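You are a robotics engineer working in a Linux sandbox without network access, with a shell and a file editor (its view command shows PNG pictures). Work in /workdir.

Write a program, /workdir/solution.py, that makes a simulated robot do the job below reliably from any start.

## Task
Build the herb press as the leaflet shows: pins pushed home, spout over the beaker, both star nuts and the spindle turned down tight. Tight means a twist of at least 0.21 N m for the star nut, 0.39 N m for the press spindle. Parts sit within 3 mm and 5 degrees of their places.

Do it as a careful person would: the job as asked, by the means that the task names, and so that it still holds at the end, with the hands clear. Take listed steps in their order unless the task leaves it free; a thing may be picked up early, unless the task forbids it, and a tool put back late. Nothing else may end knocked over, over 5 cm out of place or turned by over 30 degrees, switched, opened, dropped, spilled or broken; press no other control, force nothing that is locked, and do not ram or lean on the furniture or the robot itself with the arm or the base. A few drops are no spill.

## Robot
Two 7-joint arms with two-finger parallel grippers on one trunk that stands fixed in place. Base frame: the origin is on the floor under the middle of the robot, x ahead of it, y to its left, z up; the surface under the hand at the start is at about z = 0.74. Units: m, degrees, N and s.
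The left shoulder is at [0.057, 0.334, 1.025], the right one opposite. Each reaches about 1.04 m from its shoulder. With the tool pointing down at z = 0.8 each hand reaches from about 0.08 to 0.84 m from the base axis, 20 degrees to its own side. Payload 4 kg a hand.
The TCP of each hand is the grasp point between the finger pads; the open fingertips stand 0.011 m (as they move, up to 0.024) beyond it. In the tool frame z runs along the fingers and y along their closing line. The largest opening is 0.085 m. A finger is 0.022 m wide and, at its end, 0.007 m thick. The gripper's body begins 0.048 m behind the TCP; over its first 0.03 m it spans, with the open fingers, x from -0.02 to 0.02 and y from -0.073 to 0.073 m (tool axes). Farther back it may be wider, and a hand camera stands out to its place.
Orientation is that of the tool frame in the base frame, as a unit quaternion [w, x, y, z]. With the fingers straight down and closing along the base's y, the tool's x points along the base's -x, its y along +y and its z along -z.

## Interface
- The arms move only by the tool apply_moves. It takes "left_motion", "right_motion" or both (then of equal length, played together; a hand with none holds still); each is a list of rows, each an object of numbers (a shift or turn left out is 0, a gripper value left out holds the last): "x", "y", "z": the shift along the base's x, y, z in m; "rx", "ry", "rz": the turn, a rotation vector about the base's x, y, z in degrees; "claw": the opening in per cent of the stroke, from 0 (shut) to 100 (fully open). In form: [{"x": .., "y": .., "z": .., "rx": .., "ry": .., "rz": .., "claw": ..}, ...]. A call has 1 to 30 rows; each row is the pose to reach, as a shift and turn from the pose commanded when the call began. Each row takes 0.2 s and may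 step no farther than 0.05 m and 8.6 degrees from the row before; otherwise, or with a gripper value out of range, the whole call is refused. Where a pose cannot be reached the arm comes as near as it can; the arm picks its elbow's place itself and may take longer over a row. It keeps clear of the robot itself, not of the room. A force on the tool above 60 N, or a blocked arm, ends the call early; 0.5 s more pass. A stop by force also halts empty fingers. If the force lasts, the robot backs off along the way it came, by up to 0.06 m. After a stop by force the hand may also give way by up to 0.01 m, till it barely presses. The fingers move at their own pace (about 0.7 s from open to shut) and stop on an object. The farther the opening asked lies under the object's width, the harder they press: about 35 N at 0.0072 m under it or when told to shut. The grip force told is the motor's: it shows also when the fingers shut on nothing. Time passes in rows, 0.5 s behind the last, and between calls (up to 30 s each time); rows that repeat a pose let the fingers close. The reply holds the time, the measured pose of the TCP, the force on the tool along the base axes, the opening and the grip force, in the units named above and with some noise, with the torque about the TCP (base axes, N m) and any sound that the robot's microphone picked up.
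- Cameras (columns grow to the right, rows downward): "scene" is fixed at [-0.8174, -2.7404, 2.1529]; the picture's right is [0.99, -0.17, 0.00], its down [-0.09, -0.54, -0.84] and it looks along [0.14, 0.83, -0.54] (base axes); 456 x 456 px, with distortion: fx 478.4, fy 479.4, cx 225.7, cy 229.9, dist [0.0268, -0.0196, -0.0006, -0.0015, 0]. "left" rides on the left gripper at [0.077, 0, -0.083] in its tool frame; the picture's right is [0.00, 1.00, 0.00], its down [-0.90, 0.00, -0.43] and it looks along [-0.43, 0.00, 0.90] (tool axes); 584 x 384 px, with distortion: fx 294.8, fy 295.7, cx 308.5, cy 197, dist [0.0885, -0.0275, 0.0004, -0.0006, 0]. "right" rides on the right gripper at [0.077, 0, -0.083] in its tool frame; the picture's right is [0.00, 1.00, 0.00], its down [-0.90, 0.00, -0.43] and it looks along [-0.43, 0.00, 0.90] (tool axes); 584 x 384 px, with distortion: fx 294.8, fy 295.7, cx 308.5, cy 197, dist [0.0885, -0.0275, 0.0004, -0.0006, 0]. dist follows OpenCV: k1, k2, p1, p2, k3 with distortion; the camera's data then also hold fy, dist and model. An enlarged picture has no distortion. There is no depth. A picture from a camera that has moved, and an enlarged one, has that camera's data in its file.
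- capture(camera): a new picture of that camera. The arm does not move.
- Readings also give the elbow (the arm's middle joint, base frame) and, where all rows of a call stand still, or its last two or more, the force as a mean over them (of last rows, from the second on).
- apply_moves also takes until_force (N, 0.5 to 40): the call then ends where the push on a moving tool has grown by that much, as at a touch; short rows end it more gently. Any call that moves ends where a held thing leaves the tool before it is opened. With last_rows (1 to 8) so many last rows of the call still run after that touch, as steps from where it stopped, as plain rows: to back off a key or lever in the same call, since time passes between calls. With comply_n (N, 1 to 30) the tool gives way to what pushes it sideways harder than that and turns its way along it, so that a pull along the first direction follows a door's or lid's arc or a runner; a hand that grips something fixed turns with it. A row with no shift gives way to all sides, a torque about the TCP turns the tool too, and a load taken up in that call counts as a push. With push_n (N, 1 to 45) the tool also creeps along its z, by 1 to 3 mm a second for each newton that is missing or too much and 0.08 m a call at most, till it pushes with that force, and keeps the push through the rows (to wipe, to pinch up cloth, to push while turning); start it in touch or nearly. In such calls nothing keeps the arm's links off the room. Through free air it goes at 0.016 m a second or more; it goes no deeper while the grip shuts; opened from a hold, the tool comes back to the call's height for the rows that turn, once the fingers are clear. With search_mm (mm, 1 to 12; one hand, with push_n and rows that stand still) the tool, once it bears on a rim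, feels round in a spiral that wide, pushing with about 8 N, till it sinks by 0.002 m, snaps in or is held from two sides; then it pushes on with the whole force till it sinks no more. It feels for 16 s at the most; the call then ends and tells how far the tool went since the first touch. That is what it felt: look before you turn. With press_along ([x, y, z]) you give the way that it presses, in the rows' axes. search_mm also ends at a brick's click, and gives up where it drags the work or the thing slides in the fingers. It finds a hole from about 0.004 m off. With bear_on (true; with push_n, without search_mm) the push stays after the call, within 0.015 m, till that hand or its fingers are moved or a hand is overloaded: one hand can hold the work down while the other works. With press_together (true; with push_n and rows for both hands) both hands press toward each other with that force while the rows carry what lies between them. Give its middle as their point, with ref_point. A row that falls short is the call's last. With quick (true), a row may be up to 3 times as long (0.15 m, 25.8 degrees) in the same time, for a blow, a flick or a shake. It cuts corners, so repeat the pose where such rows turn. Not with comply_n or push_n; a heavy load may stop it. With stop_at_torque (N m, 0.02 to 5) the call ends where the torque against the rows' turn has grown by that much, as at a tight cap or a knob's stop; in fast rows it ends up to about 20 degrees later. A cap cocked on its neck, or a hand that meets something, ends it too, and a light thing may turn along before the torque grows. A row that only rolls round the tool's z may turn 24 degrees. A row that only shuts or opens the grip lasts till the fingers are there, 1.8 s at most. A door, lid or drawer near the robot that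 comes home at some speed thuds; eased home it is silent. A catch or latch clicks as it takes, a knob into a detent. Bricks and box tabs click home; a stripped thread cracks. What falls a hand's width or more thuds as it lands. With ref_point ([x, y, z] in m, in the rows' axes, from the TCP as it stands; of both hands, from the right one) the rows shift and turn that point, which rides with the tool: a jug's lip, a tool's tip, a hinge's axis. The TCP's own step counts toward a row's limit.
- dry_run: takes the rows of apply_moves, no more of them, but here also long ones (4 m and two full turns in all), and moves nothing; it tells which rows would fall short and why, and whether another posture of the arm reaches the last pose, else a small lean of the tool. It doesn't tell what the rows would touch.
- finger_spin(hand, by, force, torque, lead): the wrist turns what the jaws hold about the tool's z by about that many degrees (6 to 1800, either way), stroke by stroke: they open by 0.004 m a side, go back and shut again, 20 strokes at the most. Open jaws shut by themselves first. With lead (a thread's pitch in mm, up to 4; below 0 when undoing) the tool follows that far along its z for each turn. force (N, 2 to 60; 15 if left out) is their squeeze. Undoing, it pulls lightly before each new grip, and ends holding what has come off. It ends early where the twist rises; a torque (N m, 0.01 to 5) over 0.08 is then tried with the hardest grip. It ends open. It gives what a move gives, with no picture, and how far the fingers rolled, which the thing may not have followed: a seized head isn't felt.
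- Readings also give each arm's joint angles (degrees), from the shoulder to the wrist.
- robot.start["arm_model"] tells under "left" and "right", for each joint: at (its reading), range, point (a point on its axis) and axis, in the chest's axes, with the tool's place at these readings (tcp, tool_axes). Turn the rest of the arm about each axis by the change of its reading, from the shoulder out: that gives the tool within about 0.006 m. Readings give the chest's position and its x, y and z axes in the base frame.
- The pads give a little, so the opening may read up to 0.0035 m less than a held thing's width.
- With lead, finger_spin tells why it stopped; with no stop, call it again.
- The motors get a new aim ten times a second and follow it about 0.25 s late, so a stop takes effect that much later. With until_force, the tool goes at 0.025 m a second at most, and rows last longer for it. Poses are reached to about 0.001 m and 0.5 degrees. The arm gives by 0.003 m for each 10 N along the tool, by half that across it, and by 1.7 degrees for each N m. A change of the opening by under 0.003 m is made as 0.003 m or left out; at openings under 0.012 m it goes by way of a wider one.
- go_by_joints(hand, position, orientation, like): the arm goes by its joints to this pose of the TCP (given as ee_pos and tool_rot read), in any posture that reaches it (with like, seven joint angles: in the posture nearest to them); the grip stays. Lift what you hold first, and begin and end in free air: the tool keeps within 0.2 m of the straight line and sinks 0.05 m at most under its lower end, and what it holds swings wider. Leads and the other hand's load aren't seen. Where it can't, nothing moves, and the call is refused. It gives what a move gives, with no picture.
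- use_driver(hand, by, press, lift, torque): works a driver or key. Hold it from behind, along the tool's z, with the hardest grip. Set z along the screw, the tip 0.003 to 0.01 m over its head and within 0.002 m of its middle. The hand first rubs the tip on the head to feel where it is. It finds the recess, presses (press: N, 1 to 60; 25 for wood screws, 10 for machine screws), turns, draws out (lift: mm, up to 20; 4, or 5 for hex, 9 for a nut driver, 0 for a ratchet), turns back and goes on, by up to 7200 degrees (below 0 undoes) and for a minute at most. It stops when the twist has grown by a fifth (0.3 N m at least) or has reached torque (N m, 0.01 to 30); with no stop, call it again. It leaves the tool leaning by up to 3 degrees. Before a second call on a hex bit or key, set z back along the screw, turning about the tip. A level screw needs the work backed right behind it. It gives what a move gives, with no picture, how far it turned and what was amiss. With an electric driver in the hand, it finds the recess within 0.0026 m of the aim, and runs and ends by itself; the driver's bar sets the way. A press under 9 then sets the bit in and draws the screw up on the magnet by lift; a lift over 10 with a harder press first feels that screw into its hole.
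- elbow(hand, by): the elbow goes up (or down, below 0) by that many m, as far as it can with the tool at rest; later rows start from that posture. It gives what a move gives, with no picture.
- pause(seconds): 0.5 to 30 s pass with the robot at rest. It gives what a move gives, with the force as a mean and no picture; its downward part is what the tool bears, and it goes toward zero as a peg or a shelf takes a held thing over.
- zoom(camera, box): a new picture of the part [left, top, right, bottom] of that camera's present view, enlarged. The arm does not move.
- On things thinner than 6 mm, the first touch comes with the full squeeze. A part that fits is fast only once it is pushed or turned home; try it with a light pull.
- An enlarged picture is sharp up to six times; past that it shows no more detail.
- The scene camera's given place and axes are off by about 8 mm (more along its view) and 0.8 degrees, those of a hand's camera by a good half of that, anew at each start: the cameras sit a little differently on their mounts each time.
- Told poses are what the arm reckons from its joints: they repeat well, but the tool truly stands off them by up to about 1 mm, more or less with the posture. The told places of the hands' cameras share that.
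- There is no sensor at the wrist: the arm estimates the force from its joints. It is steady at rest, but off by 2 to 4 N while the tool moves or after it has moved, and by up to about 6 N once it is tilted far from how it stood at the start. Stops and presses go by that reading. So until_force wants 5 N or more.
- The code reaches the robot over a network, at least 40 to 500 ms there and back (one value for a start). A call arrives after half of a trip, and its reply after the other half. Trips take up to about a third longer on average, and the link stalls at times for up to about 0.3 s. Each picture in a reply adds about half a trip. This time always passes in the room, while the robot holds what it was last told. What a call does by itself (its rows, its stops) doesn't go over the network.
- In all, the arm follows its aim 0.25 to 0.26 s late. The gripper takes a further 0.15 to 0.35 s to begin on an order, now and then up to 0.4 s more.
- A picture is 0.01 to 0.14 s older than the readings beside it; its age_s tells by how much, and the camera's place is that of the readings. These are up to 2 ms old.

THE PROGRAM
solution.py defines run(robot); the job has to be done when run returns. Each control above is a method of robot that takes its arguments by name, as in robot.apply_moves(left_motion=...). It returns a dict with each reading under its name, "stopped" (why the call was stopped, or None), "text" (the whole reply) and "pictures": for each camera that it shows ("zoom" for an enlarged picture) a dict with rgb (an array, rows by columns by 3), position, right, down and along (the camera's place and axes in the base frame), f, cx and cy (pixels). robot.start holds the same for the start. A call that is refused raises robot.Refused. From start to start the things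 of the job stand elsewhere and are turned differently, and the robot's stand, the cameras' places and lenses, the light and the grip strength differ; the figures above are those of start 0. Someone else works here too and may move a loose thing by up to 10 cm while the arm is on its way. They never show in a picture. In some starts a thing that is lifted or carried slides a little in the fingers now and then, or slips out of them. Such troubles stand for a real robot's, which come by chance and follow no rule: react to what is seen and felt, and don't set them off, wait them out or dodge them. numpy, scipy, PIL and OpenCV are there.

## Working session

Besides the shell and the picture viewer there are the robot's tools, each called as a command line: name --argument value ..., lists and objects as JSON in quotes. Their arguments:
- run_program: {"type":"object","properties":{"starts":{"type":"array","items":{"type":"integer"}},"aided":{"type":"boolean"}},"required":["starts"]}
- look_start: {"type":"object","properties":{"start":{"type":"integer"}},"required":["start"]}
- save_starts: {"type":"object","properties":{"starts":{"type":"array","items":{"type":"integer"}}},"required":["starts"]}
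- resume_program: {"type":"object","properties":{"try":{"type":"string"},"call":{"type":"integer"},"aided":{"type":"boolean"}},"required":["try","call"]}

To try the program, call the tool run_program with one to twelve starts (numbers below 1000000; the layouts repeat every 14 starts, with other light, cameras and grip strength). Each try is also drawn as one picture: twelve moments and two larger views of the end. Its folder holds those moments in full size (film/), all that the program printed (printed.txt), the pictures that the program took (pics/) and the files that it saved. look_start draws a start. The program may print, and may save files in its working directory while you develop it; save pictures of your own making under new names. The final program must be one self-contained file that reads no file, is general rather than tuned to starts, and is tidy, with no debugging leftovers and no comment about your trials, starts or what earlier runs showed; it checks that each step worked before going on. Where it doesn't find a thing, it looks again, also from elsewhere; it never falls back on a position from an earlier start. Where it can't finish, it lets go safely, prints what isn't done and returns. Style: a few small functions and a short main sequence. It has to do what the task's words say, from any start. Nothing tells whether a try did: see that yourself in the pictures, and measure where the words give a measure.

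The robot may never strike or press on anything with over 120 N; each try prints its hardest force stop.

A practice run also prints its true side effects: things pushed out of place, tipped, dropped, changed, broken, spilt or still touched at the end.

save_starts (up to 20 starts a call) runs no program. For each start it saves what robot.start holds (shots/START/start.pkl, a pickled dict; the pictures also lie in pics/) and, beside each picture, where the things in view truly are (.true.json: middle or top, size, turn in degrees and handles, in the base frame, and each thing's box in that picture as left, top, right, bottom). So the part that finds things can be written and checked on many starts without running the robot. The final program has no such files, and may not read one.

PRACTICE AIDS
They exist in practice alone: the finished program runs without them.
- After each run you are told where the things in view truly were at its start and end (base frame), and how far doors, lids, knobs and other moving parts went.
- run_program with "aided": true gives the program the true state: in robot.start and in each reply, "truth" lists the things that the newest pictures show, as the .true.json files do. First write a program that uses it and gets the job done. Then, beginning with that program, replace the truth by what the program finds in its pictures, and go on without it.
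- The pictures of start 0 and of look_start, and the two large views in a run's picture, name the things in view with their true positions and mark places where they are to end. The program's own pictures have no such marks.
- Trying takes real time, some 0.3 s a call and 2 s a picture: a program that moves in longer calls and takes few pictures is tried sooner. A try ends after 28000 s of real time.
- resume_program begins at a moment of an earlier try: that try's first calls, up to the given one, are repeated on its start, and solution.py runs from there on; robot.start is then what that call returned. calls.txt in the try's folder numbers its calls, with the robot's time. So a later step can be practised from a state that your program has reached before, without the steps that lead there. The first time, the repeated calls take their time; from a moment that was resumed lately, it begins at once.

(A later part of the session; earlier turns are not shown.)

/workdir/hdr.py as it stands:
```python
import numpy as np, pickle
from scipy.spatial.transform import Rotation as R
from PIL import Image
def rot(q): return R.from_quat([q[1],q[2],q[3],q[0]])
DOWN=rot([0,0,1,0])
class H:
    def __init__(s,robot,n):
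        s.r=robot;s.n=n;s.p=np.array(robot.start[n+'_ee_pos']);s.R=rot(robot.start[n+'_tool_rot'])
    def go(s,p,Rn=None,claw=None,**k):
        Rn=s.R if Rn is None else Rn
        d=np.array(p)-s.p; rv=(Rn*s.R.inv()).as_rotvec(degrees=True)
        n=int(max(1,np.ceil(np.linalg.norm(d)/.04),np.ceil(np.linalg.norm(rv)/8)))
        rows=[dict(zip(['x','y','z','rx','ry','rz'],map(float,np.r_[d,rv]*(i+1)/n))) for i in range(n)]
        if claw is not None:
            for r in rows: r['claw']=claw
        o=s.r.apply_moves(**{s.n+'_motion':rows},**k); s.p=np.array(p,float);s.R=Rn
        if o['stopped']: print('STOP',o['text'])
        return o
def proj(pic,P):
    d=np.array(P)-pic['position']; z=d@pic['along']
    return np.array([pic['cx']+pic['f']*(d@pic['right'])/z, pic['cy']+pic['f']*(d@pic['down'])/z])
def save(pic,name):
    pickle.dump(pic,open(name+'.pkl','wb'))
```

View /workdir/v/a.png

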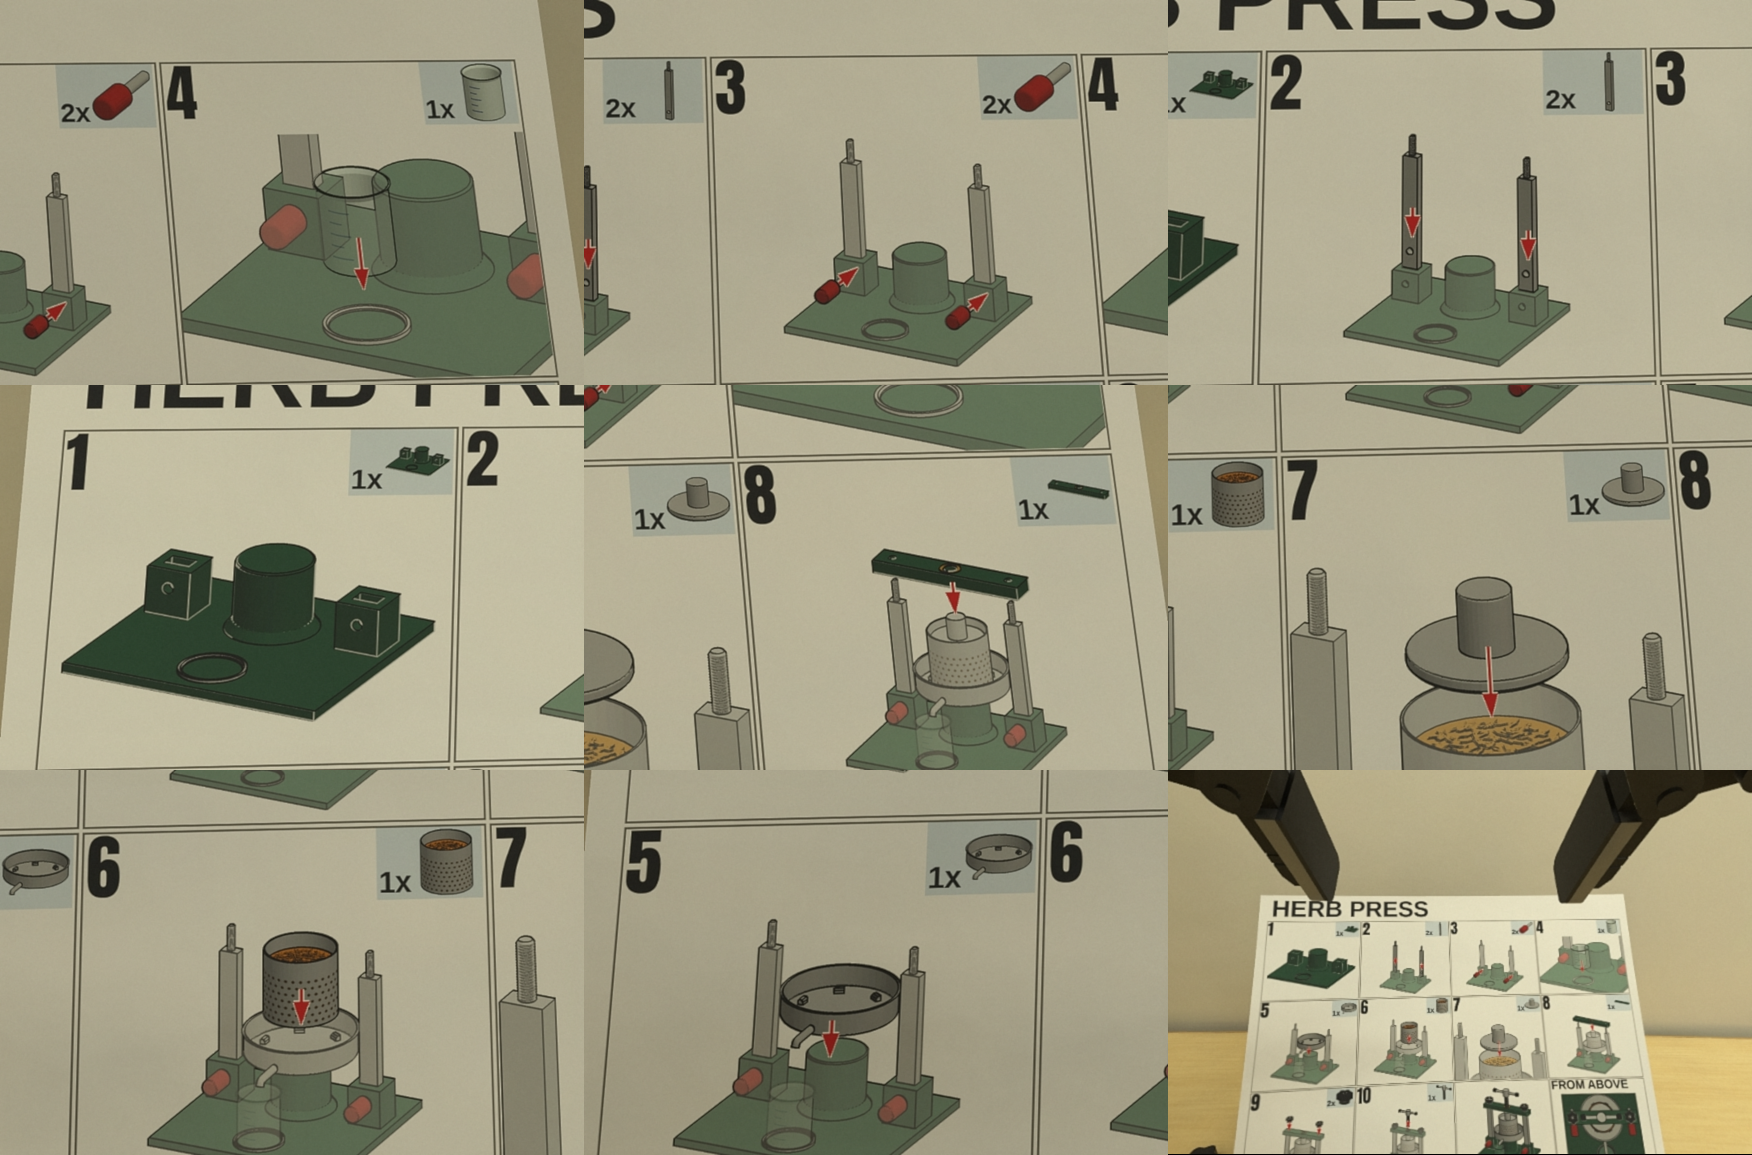

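```bash
cd /workdir; cat >> hdr.py <<'EOF'
CAM=np.array([.077,0,-.083]); ALONG=np.array([-.43,0,.903])
def view(h,P,dist,pitch=0,yaw=0):
    """camera looks at P from dist; pitch 0 = straight down, positive = looking forward"""
    Rn=R.from_euler('z',yaw,degrees=True)*R.from_euler('y',25.4-pitch,degrees=True)*DOWN
    return np.array(P)-Rn.apply(ALONG)*dist-Rn.apply(CAM),Rn
def zoomat(robot,h,P,half):
    pic=robot.capture(camera=h.n)['pictures'][h.n]
    u,v=proj(pic,P); d=(np.array(P)-pic['position'])@pic['along']; hv=half/d*pic['f']; hu=hv*1.5
    return robot.zoom(camera=h.n,box=[max(0,int(u-hu)),max(0,int(v-hv)),min(584,int(u+hu)),min(384,int(v+hv))])['pictures']['zoom']
EOF
cat hdr.py > solution.py; cat >> solution.py <<'EOF'
def run(robot):
    r=H(robot,'right'); l=H(robot,'left')
    o=l.go([.45,.45,1.1])
    Rn=R.from_euler('y',-25,degrees=True)*DOWN
    o=r.go([.66,.02,1.0],Rn)
    yaw=np.radians(-86); ex=np.array([np.cos(yaw),np.sin(yaw),0]); ey=np.array([-np.sin(yaw),np.cos(yaw),0])
    c=np.array([.85,.012,.873]); up=ey*.15+np.array([0,0,.265])
    for i in (-1.5,-.5,.5,1.5):
        zoomat(robot,r,c+ex*i*.1+up*-.33,.055)
    def shot(h,name,P,half,dist=.25,pitch=0,yaw=0):
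        p,Rn=view(h,P,dist,pitch,yaw)
        h.go([h.p[0],h.p[1],max(h.p[2],p[2],.97)])
        h.go([p[0],p[1],h.p[2]],Rn); h.go(p)
        save(zoomat(robot,h,P,half),name)
    r.go([.55,.02,1.05],DOWN)
    shot(r,'base_top',[.565,.1,.76],.12,.3)
    shot(r,'sockR_top',[.623,.02,.79],.035,.22)
    shot(r,'sockR_front',[.623,.02,.77],.04,.25,60)
    shot(r,'base_front',[.6,.1,.77],.08,.30,65)
    shot(r,'pan_top',[.58,-.12,.76],.08)
    shot(r,'pan_side',[.58,-.12,.76],.06,.3,60,-80)
    shot(r,'basket_top',[.611,-.25,.8],.05)
    shot(r,'basket_side',[.611,-.25,.78],.05,.28,65)
    shot(r,'pins_top',[.464,-.305,.757],.05)
    shot(r,'pins_side',[.464,-.305,.757],.04,.28,60,-60)
    shot(r,'plate_top',[.438,-.144,.757],.04)
    shot(r,'plate_side',[.438,-.144,.757],.04,.28,60,70)
    shot(r,'beaker_top',[.415,-.012,.765],.04)
    shot(r,'beaker_side',[.415,-.012,.765],.04,.28,60,70)
    r.go([r.p[0],r.p[1],1.05],DOWN); r.go([.45,-.3,1.05])
    shot(l,'spindle_top',[.502,.419,.751],.06)
    shot(l,'spindle_side',[.502,.419,.751],.05,.28,60,60)
    shot(l,'nut_top',[.599,.266,.755],.03,.2)
    shot(l,'nut_side',[.599,.266,.75],.03,.25,65,0)
    shot(l,'bar_top',[.374,.134,.75],.075,.25)
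    shot(l,'upr_side',[.657,.48,.84],.11,.3,70,0)
    shot(l,'upr_stud',[.657,.48,.91],.04,.25,70,0)
    l.go([l.p[0],l.p[1],1.08])
    shot(l,'upr_top',[.657,.48,.91],.05,.28,0,0)
EOF
```

```text
(no output)
```

run_program --starts '[0]'

```text
start 0: the program ran to its end; ended at 182 s after 124 calls; force stops 0; side effects: none; picture: runs/005_start0/film.png
truly, at the start (base frame, m): steel upright middle [0.653, 0.509, 0.838], turned -81.0 degrees; locking pin middle [0.478, -0.28, 0.757], turned -109.0 degrees; steel upright middle [0.662, 0.455, 0.838], turned -81.0 degrees; locking pin middle [0.46, -0.333, 0.757], turned -109.0 degrees; small beaker middle [0.415, -0.012, 0.765], turned 7.0 degrees; juice pan middle [0.591, -0.12, 0.756], turned -95.0 degrees; perforated basket middle [0.611, -0.25, 0.775], turned 106.0 degrees; pressure plate middle [0.438, -0.144, 0.756], turned -110.0 degrees; press crossbar middle [0.374, 0.134, 0.748], turned -102.0 degrees; star nut middle [0.599, 0.266, 0.75], turned -150.0 degrees; star nut middle [0.773, 0.265, 0.75], turned 130.0 degrees; press spindle middle [0.502, 0.419, 0.751], turned -108.0 degrees; drilled rest middle [0.666, 0.425, 0.76], turned -81.0 degrees; herb press base middle [0.565, 0.1, 0.774], turned -90.0 degrees; pin cradle middle [0.464, -0.305, 0.749], turned -109.0 degrees
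truly, at the end (base frame, m): steel upright middle [0.653, 0.509, 0.838], turned -81.0 degrees; locking pin middle [0.478, -0.28, 0.757], turned -109.0 degrees; steel upright middle [0.662, 0.455, 0.838], turned -81.0 degrees; locking pin middle [0.46, -0.333, 0.757], turned -109.0 degrees; small beaker middle [0.415, -0.012, 0.765], turned 7.0 degrees; juice pan middle [0.591, -0.12, 0.756], turned -95.0 degrees; perforated basket middle [0.611, -0.25, 0.775], turned 106.0 degrees; pressure plate middle [0.438, -0.144, 0.756], turned -110.0 degrees; press crossbar middle [0.374, 0.134, 0.748], turned -102.0 degrees; star nut middle [0.599, 0.266, 0.75], turned -150.0 degrees; star nut middle [0.773, 0.265, 0.75], turned 130.0 degrees; press spindle middle [0.502, 0.419, 0.751], turned -108.0 degrees; pin cradle middle [0.464, -0.305, 0.749], turned -109.0 degrees; drilled rest middle [0.666, 0.425, 0.76], turned -81.0 degrees
```

```bash
cd /workdir; ls runs/005_start0; cat runs/005_start0/printed.txt; cat > mont.py <<'EOF'
import sys,pickle,numpy as np
from PIL import Image,ImageDraw
def load(f):
    if f.endswith('.pkl'): return Image.fromarray(pickle.load(open(f,'rb'))['rgb'])
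    return Image.open(f).convert('RGB')
def mont(fs,out,cols=3,rot=0,scale=1):
    ims=[load(f) for f in fs]
    w=int(max(i.width for i in ims)*scale);h=int(max(i.height for i in ims)*scale)
    im=Image.new('RGB',(w*cols,h*((len(fs)+cols-1)//cols)))
    d=ImageDraw.Draw(im)
    for i,(f,a) in enumerate(zip(fs,ims)):
        if rot: a=a.rotate(180)
        if scale!=1: a=a.resize((int(a.width*scale),int(a.height*scale)),Image.LANCZOS)
        im.paste(a,(w*(i%cols),h*(i//cols))); d.text((w*(i%cols)+3,h*(i//cols)+3),'/'.join(f.split('/')[-3:])[-44:],fill=(255,0,0))
    im.save(out)
if __name__=='__main__':
    a=sys.argv[1:]; o={}
    while a[0].startswith('-'):
        o[a[0][1:]]=float(a[1]); a=a[2:]
    mont(a[1:],a[0],int(o.get('c',3)),o.get('r',0),o.get('s',1))
EOF
cd runs/005_start0; python3 ../../mont.py -r 1 ../../v/a.png $(ls pics/*zoom.png | head -4) base_top.pkl sockR_top.pkl sockR_front.pkl base_front.pkl pan_top.pkl pan_side.pkl basket_top.pkl basket_side.pkl;  python3 ../../mont.py -r 1 ../../v/b.png pins*.pkl plate*.pkl beaker*.pkl spindle*.pkl nut*.pkl bar*.pkl upr*.pkl
```

```text
bar_top.pkl
base_front.pkl
base_top.pkl
basket_side.pkl
basket_top.pkl
beaker_side.pkl
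beaker_top.pkl
calls.txt
film
film.png
nut_side.pkl
nut_top.pkl
pan_side.pkl
pan_top.pkl
pics
pins_side.pkl
pins_top.pkl
plate_side.pkl
plate_top.pkl
printed.txt
sockR_front.pkl
sockR_top.pkl
solution.py
spindle_side.pkl
spindle_top.pkl
upr_side.pkl
upr_stud.pkl
upr_top.pkl
```

View /workdir/v/a.png

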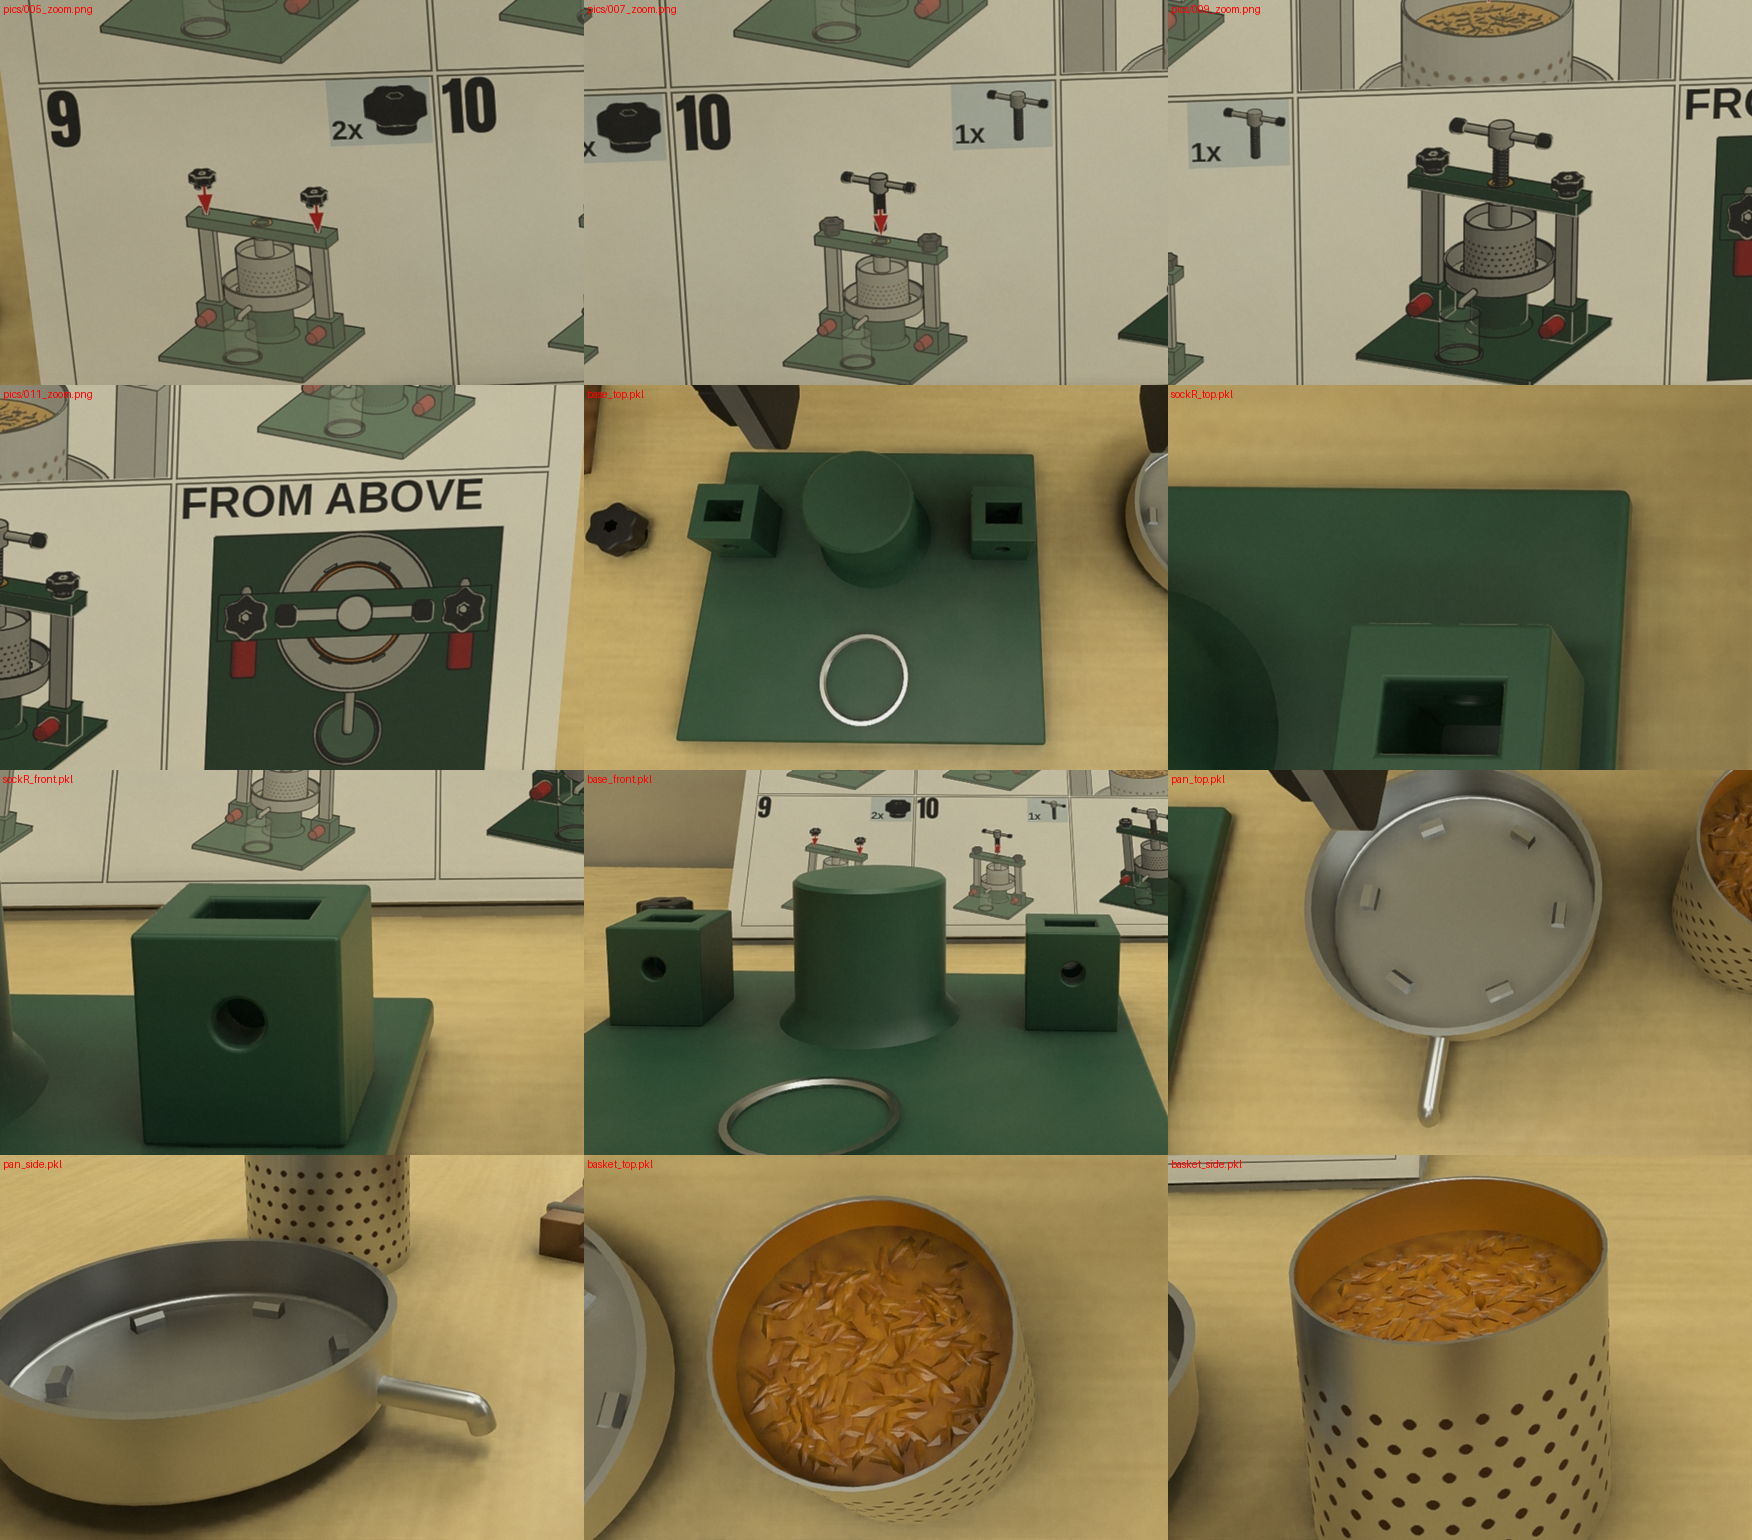

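View /workdir/v/b.png

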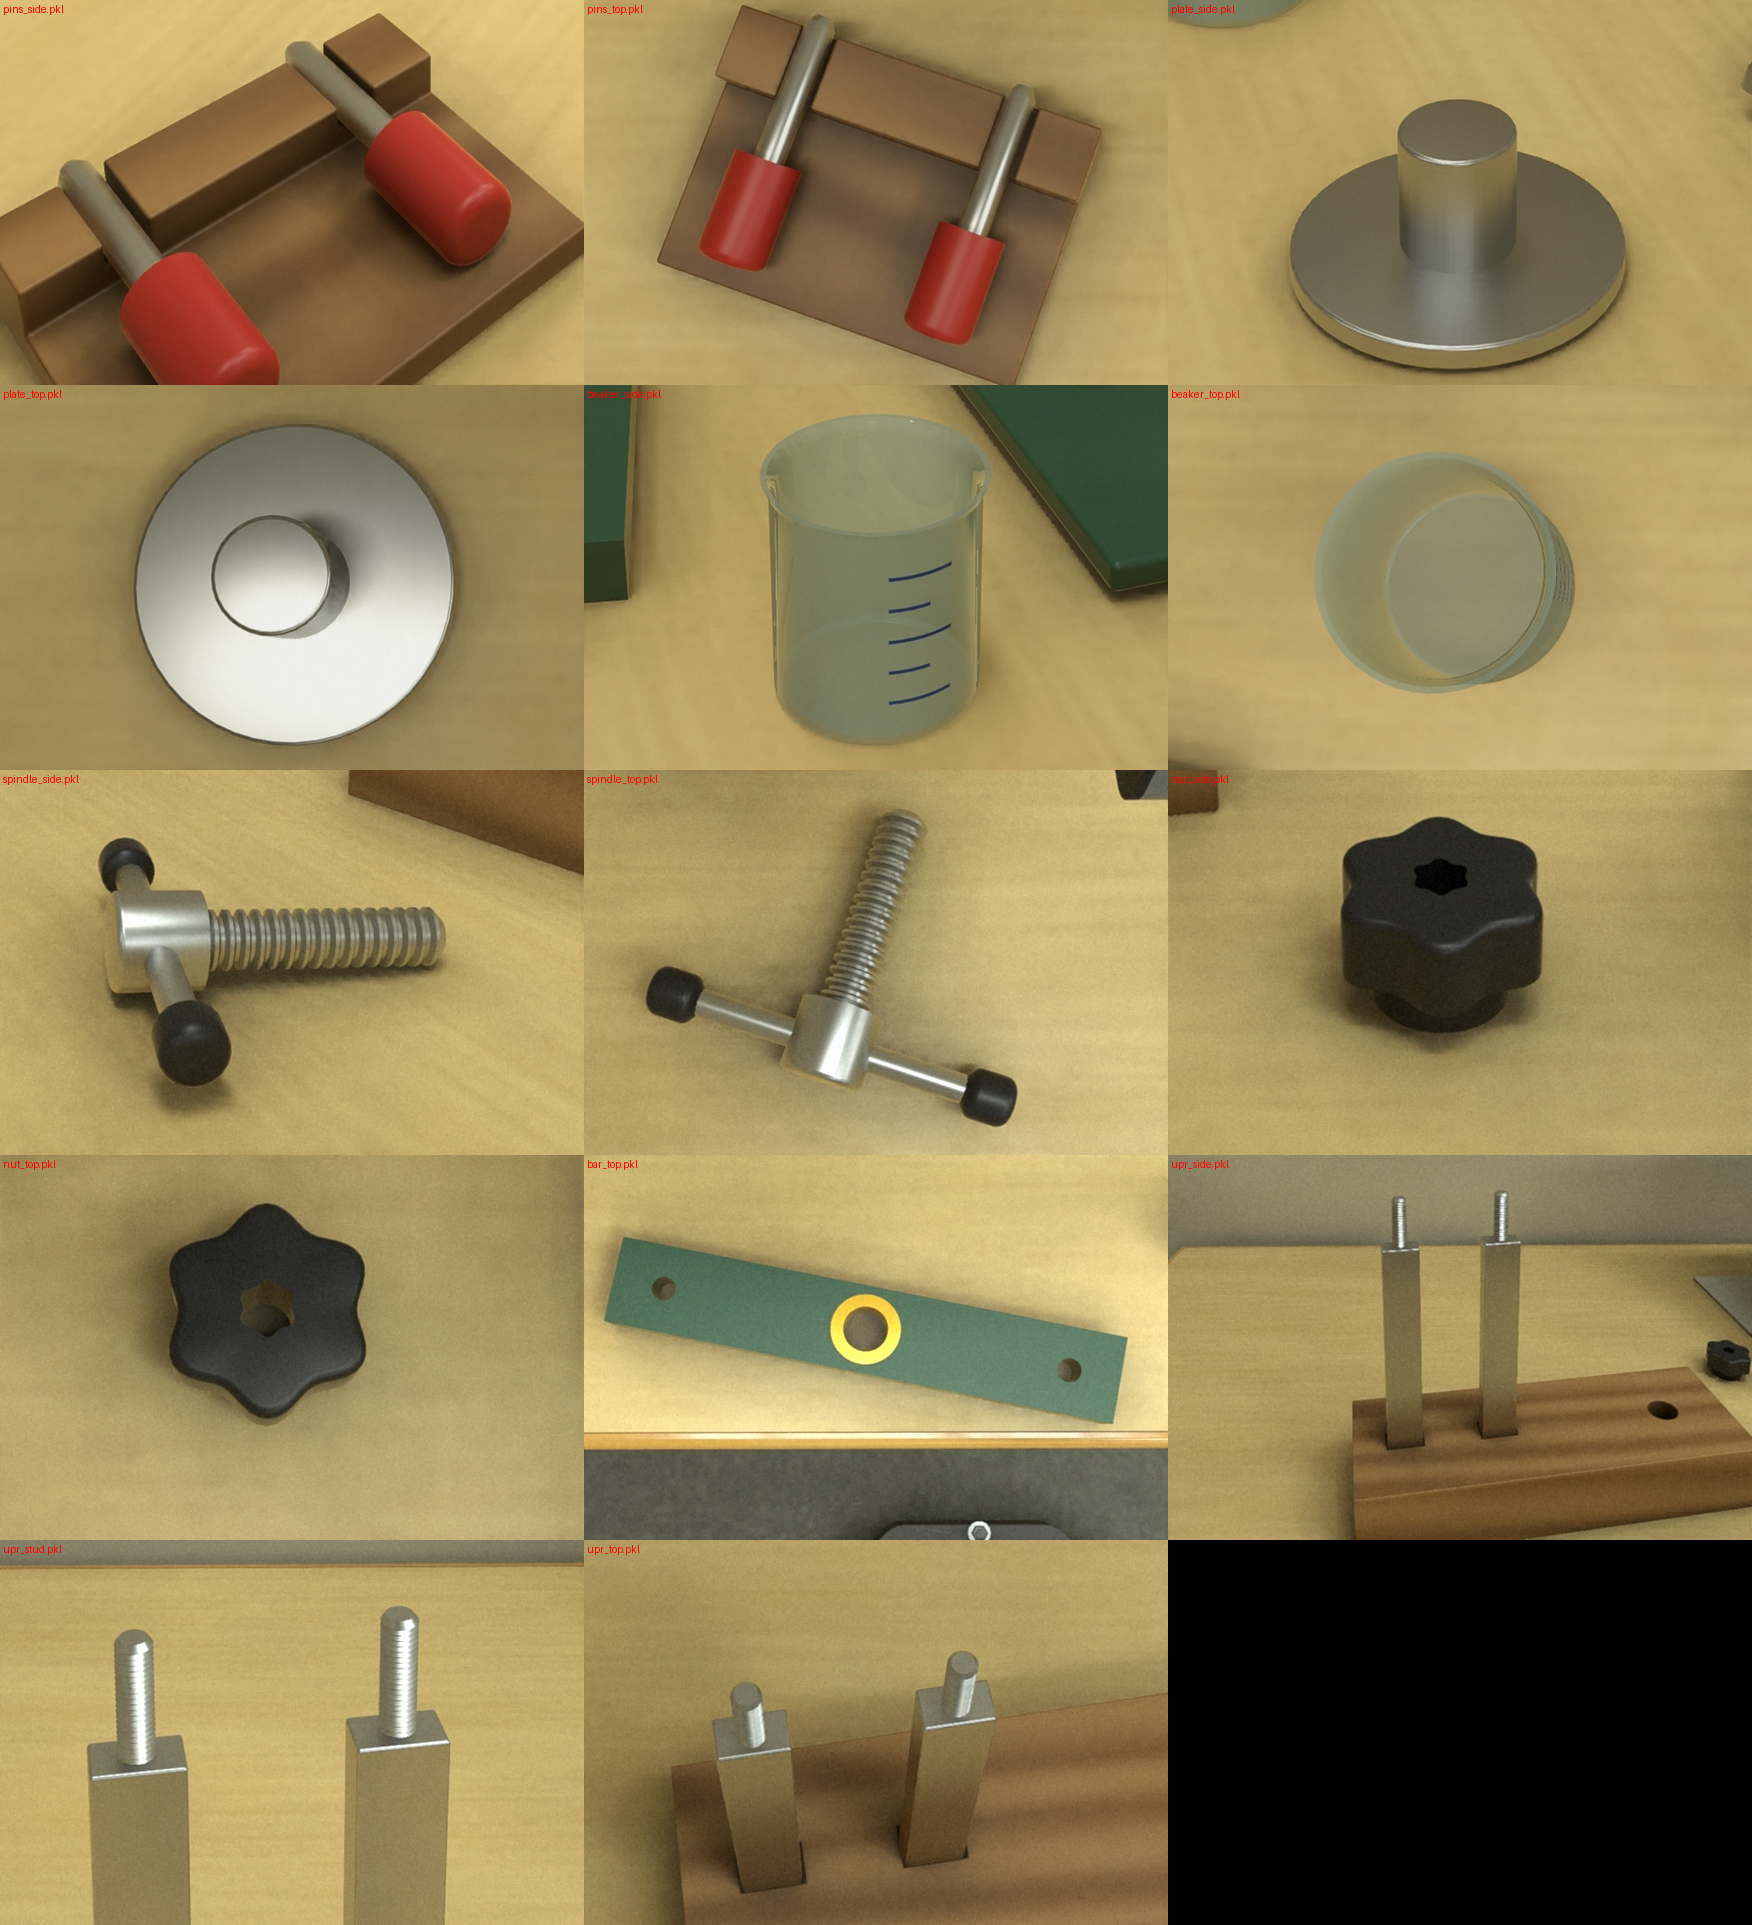

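```bash
cd /workdir; cat hdr.py > solution.py; cat >> solution.py <<'EOF'
def brief(o):
    print(' | '.join(l for l in o['text'].split('\n') if not any(k in l for k in ('chest','elbow:','_force','_moment','width'))), '| STOPPED:',o['stopped'])
def run(robot):
    r=H(robot,'right'); l=H(robot,'left')
    def shot(h,name,P,half,dist=.25,pitch=0,yaw=0):
        p,Rn=view(h,P,dist,pitch,yaw)
        h.go([h.p[0],h.p[1],max(h.p[2],p[2],.97)])
        h.go([p[0],p[1],h.p[2]],Rn); brief(h.go(p)); print(p)
        save(zoomat(robot,h,P,half),name)
    shot(l,'sp5',[.654,.318,.78],.09,.36,30,0)
    l.go([.5,.2,1.1],DOWN)
    o=robot.dry_run(right_motion=[dict(rz=170),dict(rz=170,x=.2),dict(rz=0,x=.7)]); print(o)
    o=robot.dry_run(right_motion=[dict(rz=-170),dict(rz=-170,x=.2)]); print(o)
    o=robot.dry_run(right_motion=[dict(rz=-17)]); print(o)
    # right camera looks along +y at the left hand
    p,Rn=view(r,[.5,.2,1.16],.42,88,90)
    r.go([.5,-.3,1.15],R.from_euler('z',90,degrees=True)*DOWN)
    brief(r.go(p,Rn)); print(p)
    for yaw in (0,-90):
        brief(l.go(l.p,R.from_euler('z',yaw,degrees=True)*DOWN))
        for claw in ((100,0) if yaw==0 else (100,60,30,0)):
            o=robot.apply_moves(left_motion=[dict(claw=claw)]*3)
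            z=zoomat(robot,r,[.5,.2,1.16],.11); z['o']={k:v for k,v in o.items() if k!='pictures'}
            save(z,f'grip_{-yaw}_{claw}')
EOF
```

```text
(no output)
```

run_program --starts '[5]'

```text
start 5: the program ran to its end; ended at 32 s after 31 calls; force stops 0; side effects: none; picture: runs/006_start5/film.png
truly, at the start (base frame, m): steel upright middle [0.71, 0.317, 0.838], turned -111.0 degrees; locking pin middle [0.505, -0.301, 0.757], turned -78.0 degrees; steel upright middle [0.691, 0.266, 0.838], turned -111.0 degrees; locking pin middle [0.517, -0.355, 0.757], turned -78.0 degrees; small beaker middle [0.39, -0.15, 0.765], turned -27.0 degrees; juice pan middle [0.655, -0.291, 0.756], turned 168.0 degrees; perforated basket middle [0.749, -0.478, 0.775], turned 61.0 degrees; pressure plate middle [0.391, -0.301, 0.756], turned -1.0 degrees; press crossbar middle [0.509, 0.199, 0.748], turned -114.0 degrees; star nut middle [0.411, 0.257, 0.75], turned 91.0 degrees; star nut middle [0.414, -0.069, 0.75], turned 68.0 degrees; press spindle middle [0.654, 0.318, 0.785], turned 46.0 degrees; pin cradle middle [0.506, -0.33, 0.749], turned -77.0 degrees; herb press base middle [0.566, -0.05, 0.774], turned -90.0 degrees; drilled rest middle [0.68, 0.238, 0.76], turned -111.0 degrees
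truly, at the end (base frame, m): steel upright middle [0.71, 0.317, 0.838], turned -111.0 degrees; steel upright middle [0.691, 0.266, 0.838], turned -111.0 degrees; locking pin middle [0.517, -0.355, 0.757], turned -78.0 degrees; small beaker middle [0.39, -0.15, 0.765], turned -27.0 degrees; juice pan middle [0.655, -0.291, 0.756], turned 168.0 degrees; perforated basket middle [0.749, -0.478, 0.775], turned 61.0 degrees; pressure plate middle [0.391, -0.301, 0.756], turned -1.0 degrees; press crossbar middle [0.509, 0.199, 0.748], turned -114.0 degrees; star nut middle [0.411, 0.257, 0.75], turned 91.0 degrees; press spindle middle [0.654, 0.318, 0.785], turned 46.0 degrees; drilled rest middle [0.68, 0.238, 0.76], turned -111.0 degrees; herb press base middle [0.566, -0.05, 0.774], turned -90.0 degrees
5 | left_ee_pos: [0.5572, 0.3173, 1.0146] | left_tool_rot: [0.038, 0.0, 0.999, -0.001] | left_joint angles: [-15.6, 26.5, -26.6, 81.1, 12.8, 70.8, 168.1] | right_ee_pos: [0.4853, -0.2439, 1.0477] | right_tool_rot: [0.001, 0.0, 1.0, 0.0] | right_joint angles: [-27.8, 29.7, -63.6, 83.7, 26.6, 82.8, 144.0] | left joints allow a turn about the tool's z of: [50.0, -360.0] | STOPPED: None
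[0.55703605 0.318      1.01506075]
{'stopped': None, 'text': 'right hand would fall short: row 1, 2, 3 (row 1: joint 6, 7 at its end (1 is at the shoulder); short by 0.002 m and 104.0 degrees; no clear posture reaches the last pose from here)', 'right hand would fall short': 'row 1, 2, 3 (row 1: joint 6, 7 at its end (1 is at the shoulder); short by 0.002 m and 104.0 degrees; no clear posture reaches the last pose from here)', 'pictures': {}}
{'stopped': None, 'text': 'every row is in reach', 'every row is in reach': '', 'pictures': {}}
{'stopped': None, 'text': 'every row is in reach', 'every row is in reach': '', 'pictures': {}}
time: 12.3 | left_ee_pos: [0.5, 0.1993, 1.0998] | left_tool_rot: [-0.002, -0.002, 1.0, 0.001] | left_joint angles: [-2.1, 23.0, -29.8, 70.8, 11.1, 89.2, 154.0] | right_ee_pos: [0.4929, -0.088, 1.1634] | right_tool_rot: [0.236, -0.385, 0.764, 0.461] | right_joint angles: [-34.3, 80.6, -131.2, 90.9, 53.9, 71.7, 163.4] | right joints allow a turn about the tool's z of: [360.0, -20.0] | STOPPED: None
[ 0.5        -0.11070088  1.20436111]
time: 13.3 | left_ee_pos: [0.4999, 0.1993, 1.1] | left_tool_rot: [-0.002, -0.002, 1.0, 0.001] | left_mean force: [0.83, -0.46, 0.97] | left_joint angles: [-2.1, 23.0, -29.8, 70.8, 11.1, 89.2, 154.0] | right_ee_pos: [0.4932, -0.0883, 1.1628] | right_tool_rot: [0.236, -0.385, 0.764, 0.461] | right_mean force: [-2.02, -0.67, -0.3] | right_joint angles: [-34.3, 80.7, -131.2, 90.9, 53.9, 71.7, 163.5] | left joints allow a turn about the tool's z of: [60.0, -350.0] | STOPPED: None
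time: 21.3 | left_ee_pos: [0.5001, 0.1998, 1.0994] | left_tool_rot: [0.003, 0.505, 0.863, 0.0] | left_joint angles: [-18.4, 57.0, -110.9, 70.7, 62.3, 117.2, 175.2] | left hand out of reach, approached as far as the arm can: row 9 (row 9: joint 6, 7 at its end (1 is at the shoulder); short by 0.001 m and 7.0 degrees) | right_ee_pos: [0.4932, -0.0882, 1.1629] | right_tool_rot: [0.236, -0.385, 0.764, 0.461] | right_joint angles: [-34.3, 80.7, -131.2, 90.9, 54.0, 71.7, 163.5] | left joints allow a turn about the tool's z of: [0.0, -360.0] | STOPPED: None
```

```bash
cd /workdir/runs/006_start5; head -c 1500 printed.txt; python3 ../../mont.py -r 1 ../../v/a.png sp5.pkl grip_*.pkl
```

```text
time: 4.5 | left_ee_pos: [0.5572, 0.3173, 1.0146] | left_tool_rot: [0.038, 0.0, 0.999, -0.001] | left_joint angles: [-15.6, 26.5, -26.6, 81.1, 12.8, 70.8, 168.1] | right_ee_pos: [0.4853, -0.2439, 1.0477] | right_tool_rot: [0.001, 0.0, 1.0, 0.0] | right_joint angles: [-27.8, 29.7, -63.6, 83.7, 26.6, 82.8, 144.0] | left joints allow a turn about the tool's z of: [50.0, -360.0] | STOPPED: None
[0.55703605 0.318      1.01506075]
{'stopped': None, 'text': 'right hand would fall short: row 1, 2, 3 (row 1: joint 6, 7 at its end (1 is at the shoulder); short by 0.002 m and 104.0 degrees; no clear posture reaches the last pose from here)', 'right hand would fall short': 'row 1, 2, 3 (row 1: joint 6, 7 at its end (1 is at the shoulder); short by 0.002 m and 104.0 degrees; no clear posture reaches the last pose from here)', 'pictures': {}}
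{'stopped': None, 'text': 'every row is in reach', 'every row is in reach': '', 'pictures': {}}
{'stopped': None, 'text': 'every row is in reach', 'every row is in reach': '', 'pictures': {}}
time: 12.3 | left_ee_pos: [0.5, 0.1993, 1.0998] | left_tool_rot: [-0.002, -0.002, 1.0, 0.001] | left_joint angles: [-2.1, 23.0, -29.8, 70.8, 11.1, 89.2, 154.0] | right_ee_pos: [0.4929, -0.088, 1.1634] | right_tool_rot: [0.236, -0.385, 0.764, 0.461] | right_joint angles: [-34.3, 80.6, -131.2, 90.9, 53.9, 71.7, 163.4] | right joints allow a turn about the tool's z of: [360.0, -20.0] | STOPPED: None
[ 0.5        -0.11070088  1.20436111]
time: 13.3 | left_ee_pos: [0.
```

View /workdir/v/a.png

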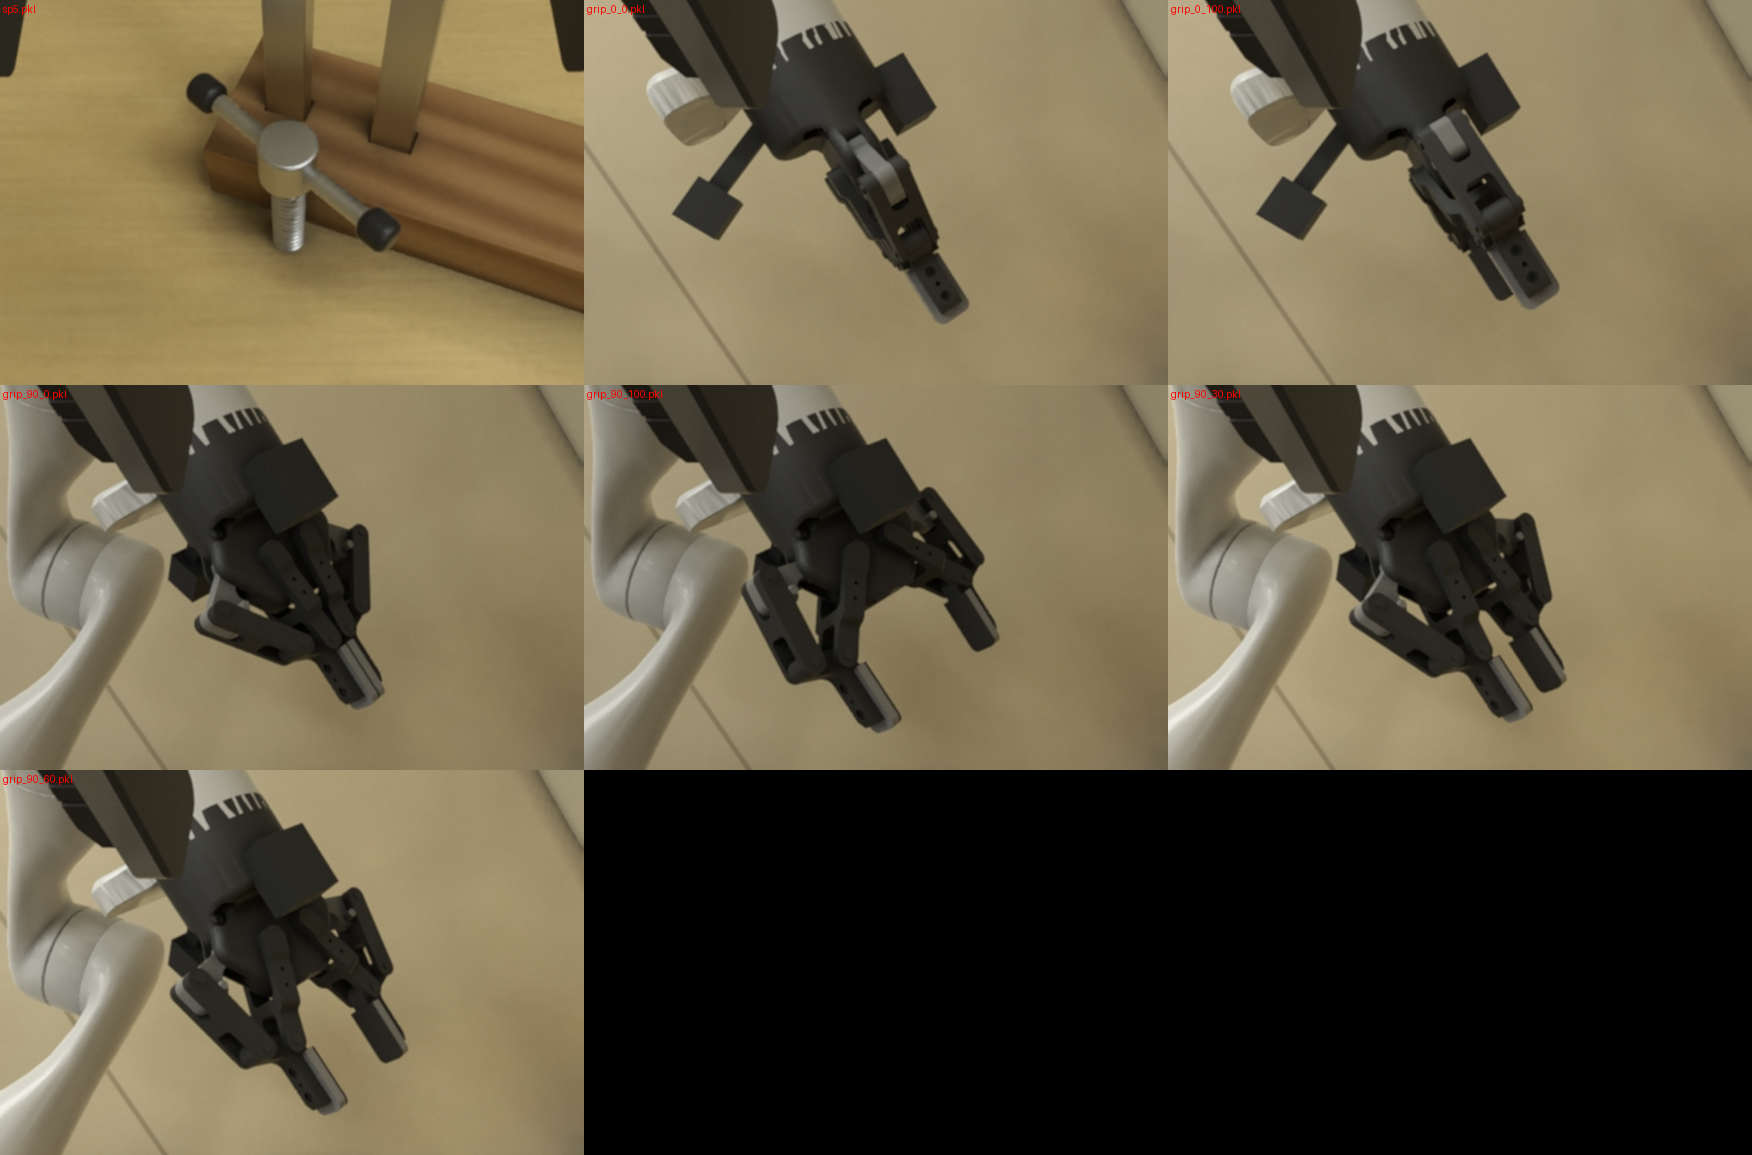

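```bash
cd /workdir; python3 -c "
import pickle,glob,numpy as np
exec(open('hdr.py').read())
for n,P,d,pi,ya in [('base_top',[.565,.1,.76],.3,0,0),('sockR_top',[.623,.02,.79],.22,0,0),('sockR_front',[.623,.02,.77],.25,60,0),('pan_top',[.58,-.12,.76],.25,0,0),('plate_top',[.438,-.144,.757],.25,0,0),('nut_top',[.599,.266,.755],.2,0,0)]:
    p=pickle.load(open(f'runs/005_start0/{n}.pkl','rb'))
    q,Rn=view(None,P,d,pi,ya)
    print(n,p['position'],(q+Rn.apply(CAM)).round(4),p['along'],Rn.apply(ALONG).round(3),p['right'],p['f'])
"; head -30 runs/005_start0/calls.txt | tr '\n' ';'
```

```text
base_top [0.4952 0.0402 1.0437] [0.5647 0.1    1.06  ] [ 0.322   0.0032 -0.9467] [ 0.001  0.    -1.   ] [0.0017 1.     0.0039] 476.8
sockR_top [ 0.5536 -0.0396  0.9935] [0.6228 0.02   1.01  ] [ 0.322   0.0032 -0.9467] [ 0.001  0.    -1.   ] [0.0016 1.     0.0039] 1189.3
sockR_front [ 0.3672 -0.0395  0.8583] [0.4063 0.02   0.8948] [ 0.9804  0.0025 -0.1971] [ 0.867  0.    -0.499] [-0.0017  1.      0.0041] 1302.1
pan_top [ 0.5097 -0.1798  0.9929] [ 0.5797 -0.12    1.01  ] [ 0.323   0.0052 -0.9464] [ 0.001  0.    -1.   ] [-0.0025  1.      0.0047] 594.6
plate_top [ 0.4181 -0.2037  1.0863] [ 0.4377 -0.144   1.007 ] [ 0.132   0.004  -0.9913] [ 0.001  0.    -1.   ] [3.e-04 1.e+00 4.e-03] 1585.7
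nut_top [0.5659 0.2737 0.9504] [0.5988 0.266  0.955 ] [ 0.1133  0.0012 -0.9936] [ 0.001  0.    -1.   ] [-3.e-03  1.e+00  9.e-04] 1284.4
1 2.3 s apply_moves;2 4.8 s apply_moves;3 5.3 s capture;4 6.0 s zoom;5 6.5 s capture;6 7.1 s zoom;7 7.7 s capture;8 8.2 s zoom;9 8.8 s capture;10 9.4 s zoom;11 11.3 s apply_moves;12 12.4 s apply_moves;13 14.5 s apply_moves;14 16.1 s apply_moves;15 16.5 s capture;16 17.2 s zoom;17 18.5 s apply_moves;18 20.0 s apply_moves;19 21.4 s apply_moves;20 21.9 s capture;21 22.5 s zoom;22 24.0 s apply_moves;23 27.4 s apply_moves;24 29.0 s apply_moves;25 29.5 s capture;26 30.1 s zoom;27 31.8 s apply_moves;28 34.0 s apply_moves;29 35.7 s apply_moves;30 36.1 s capture;
```

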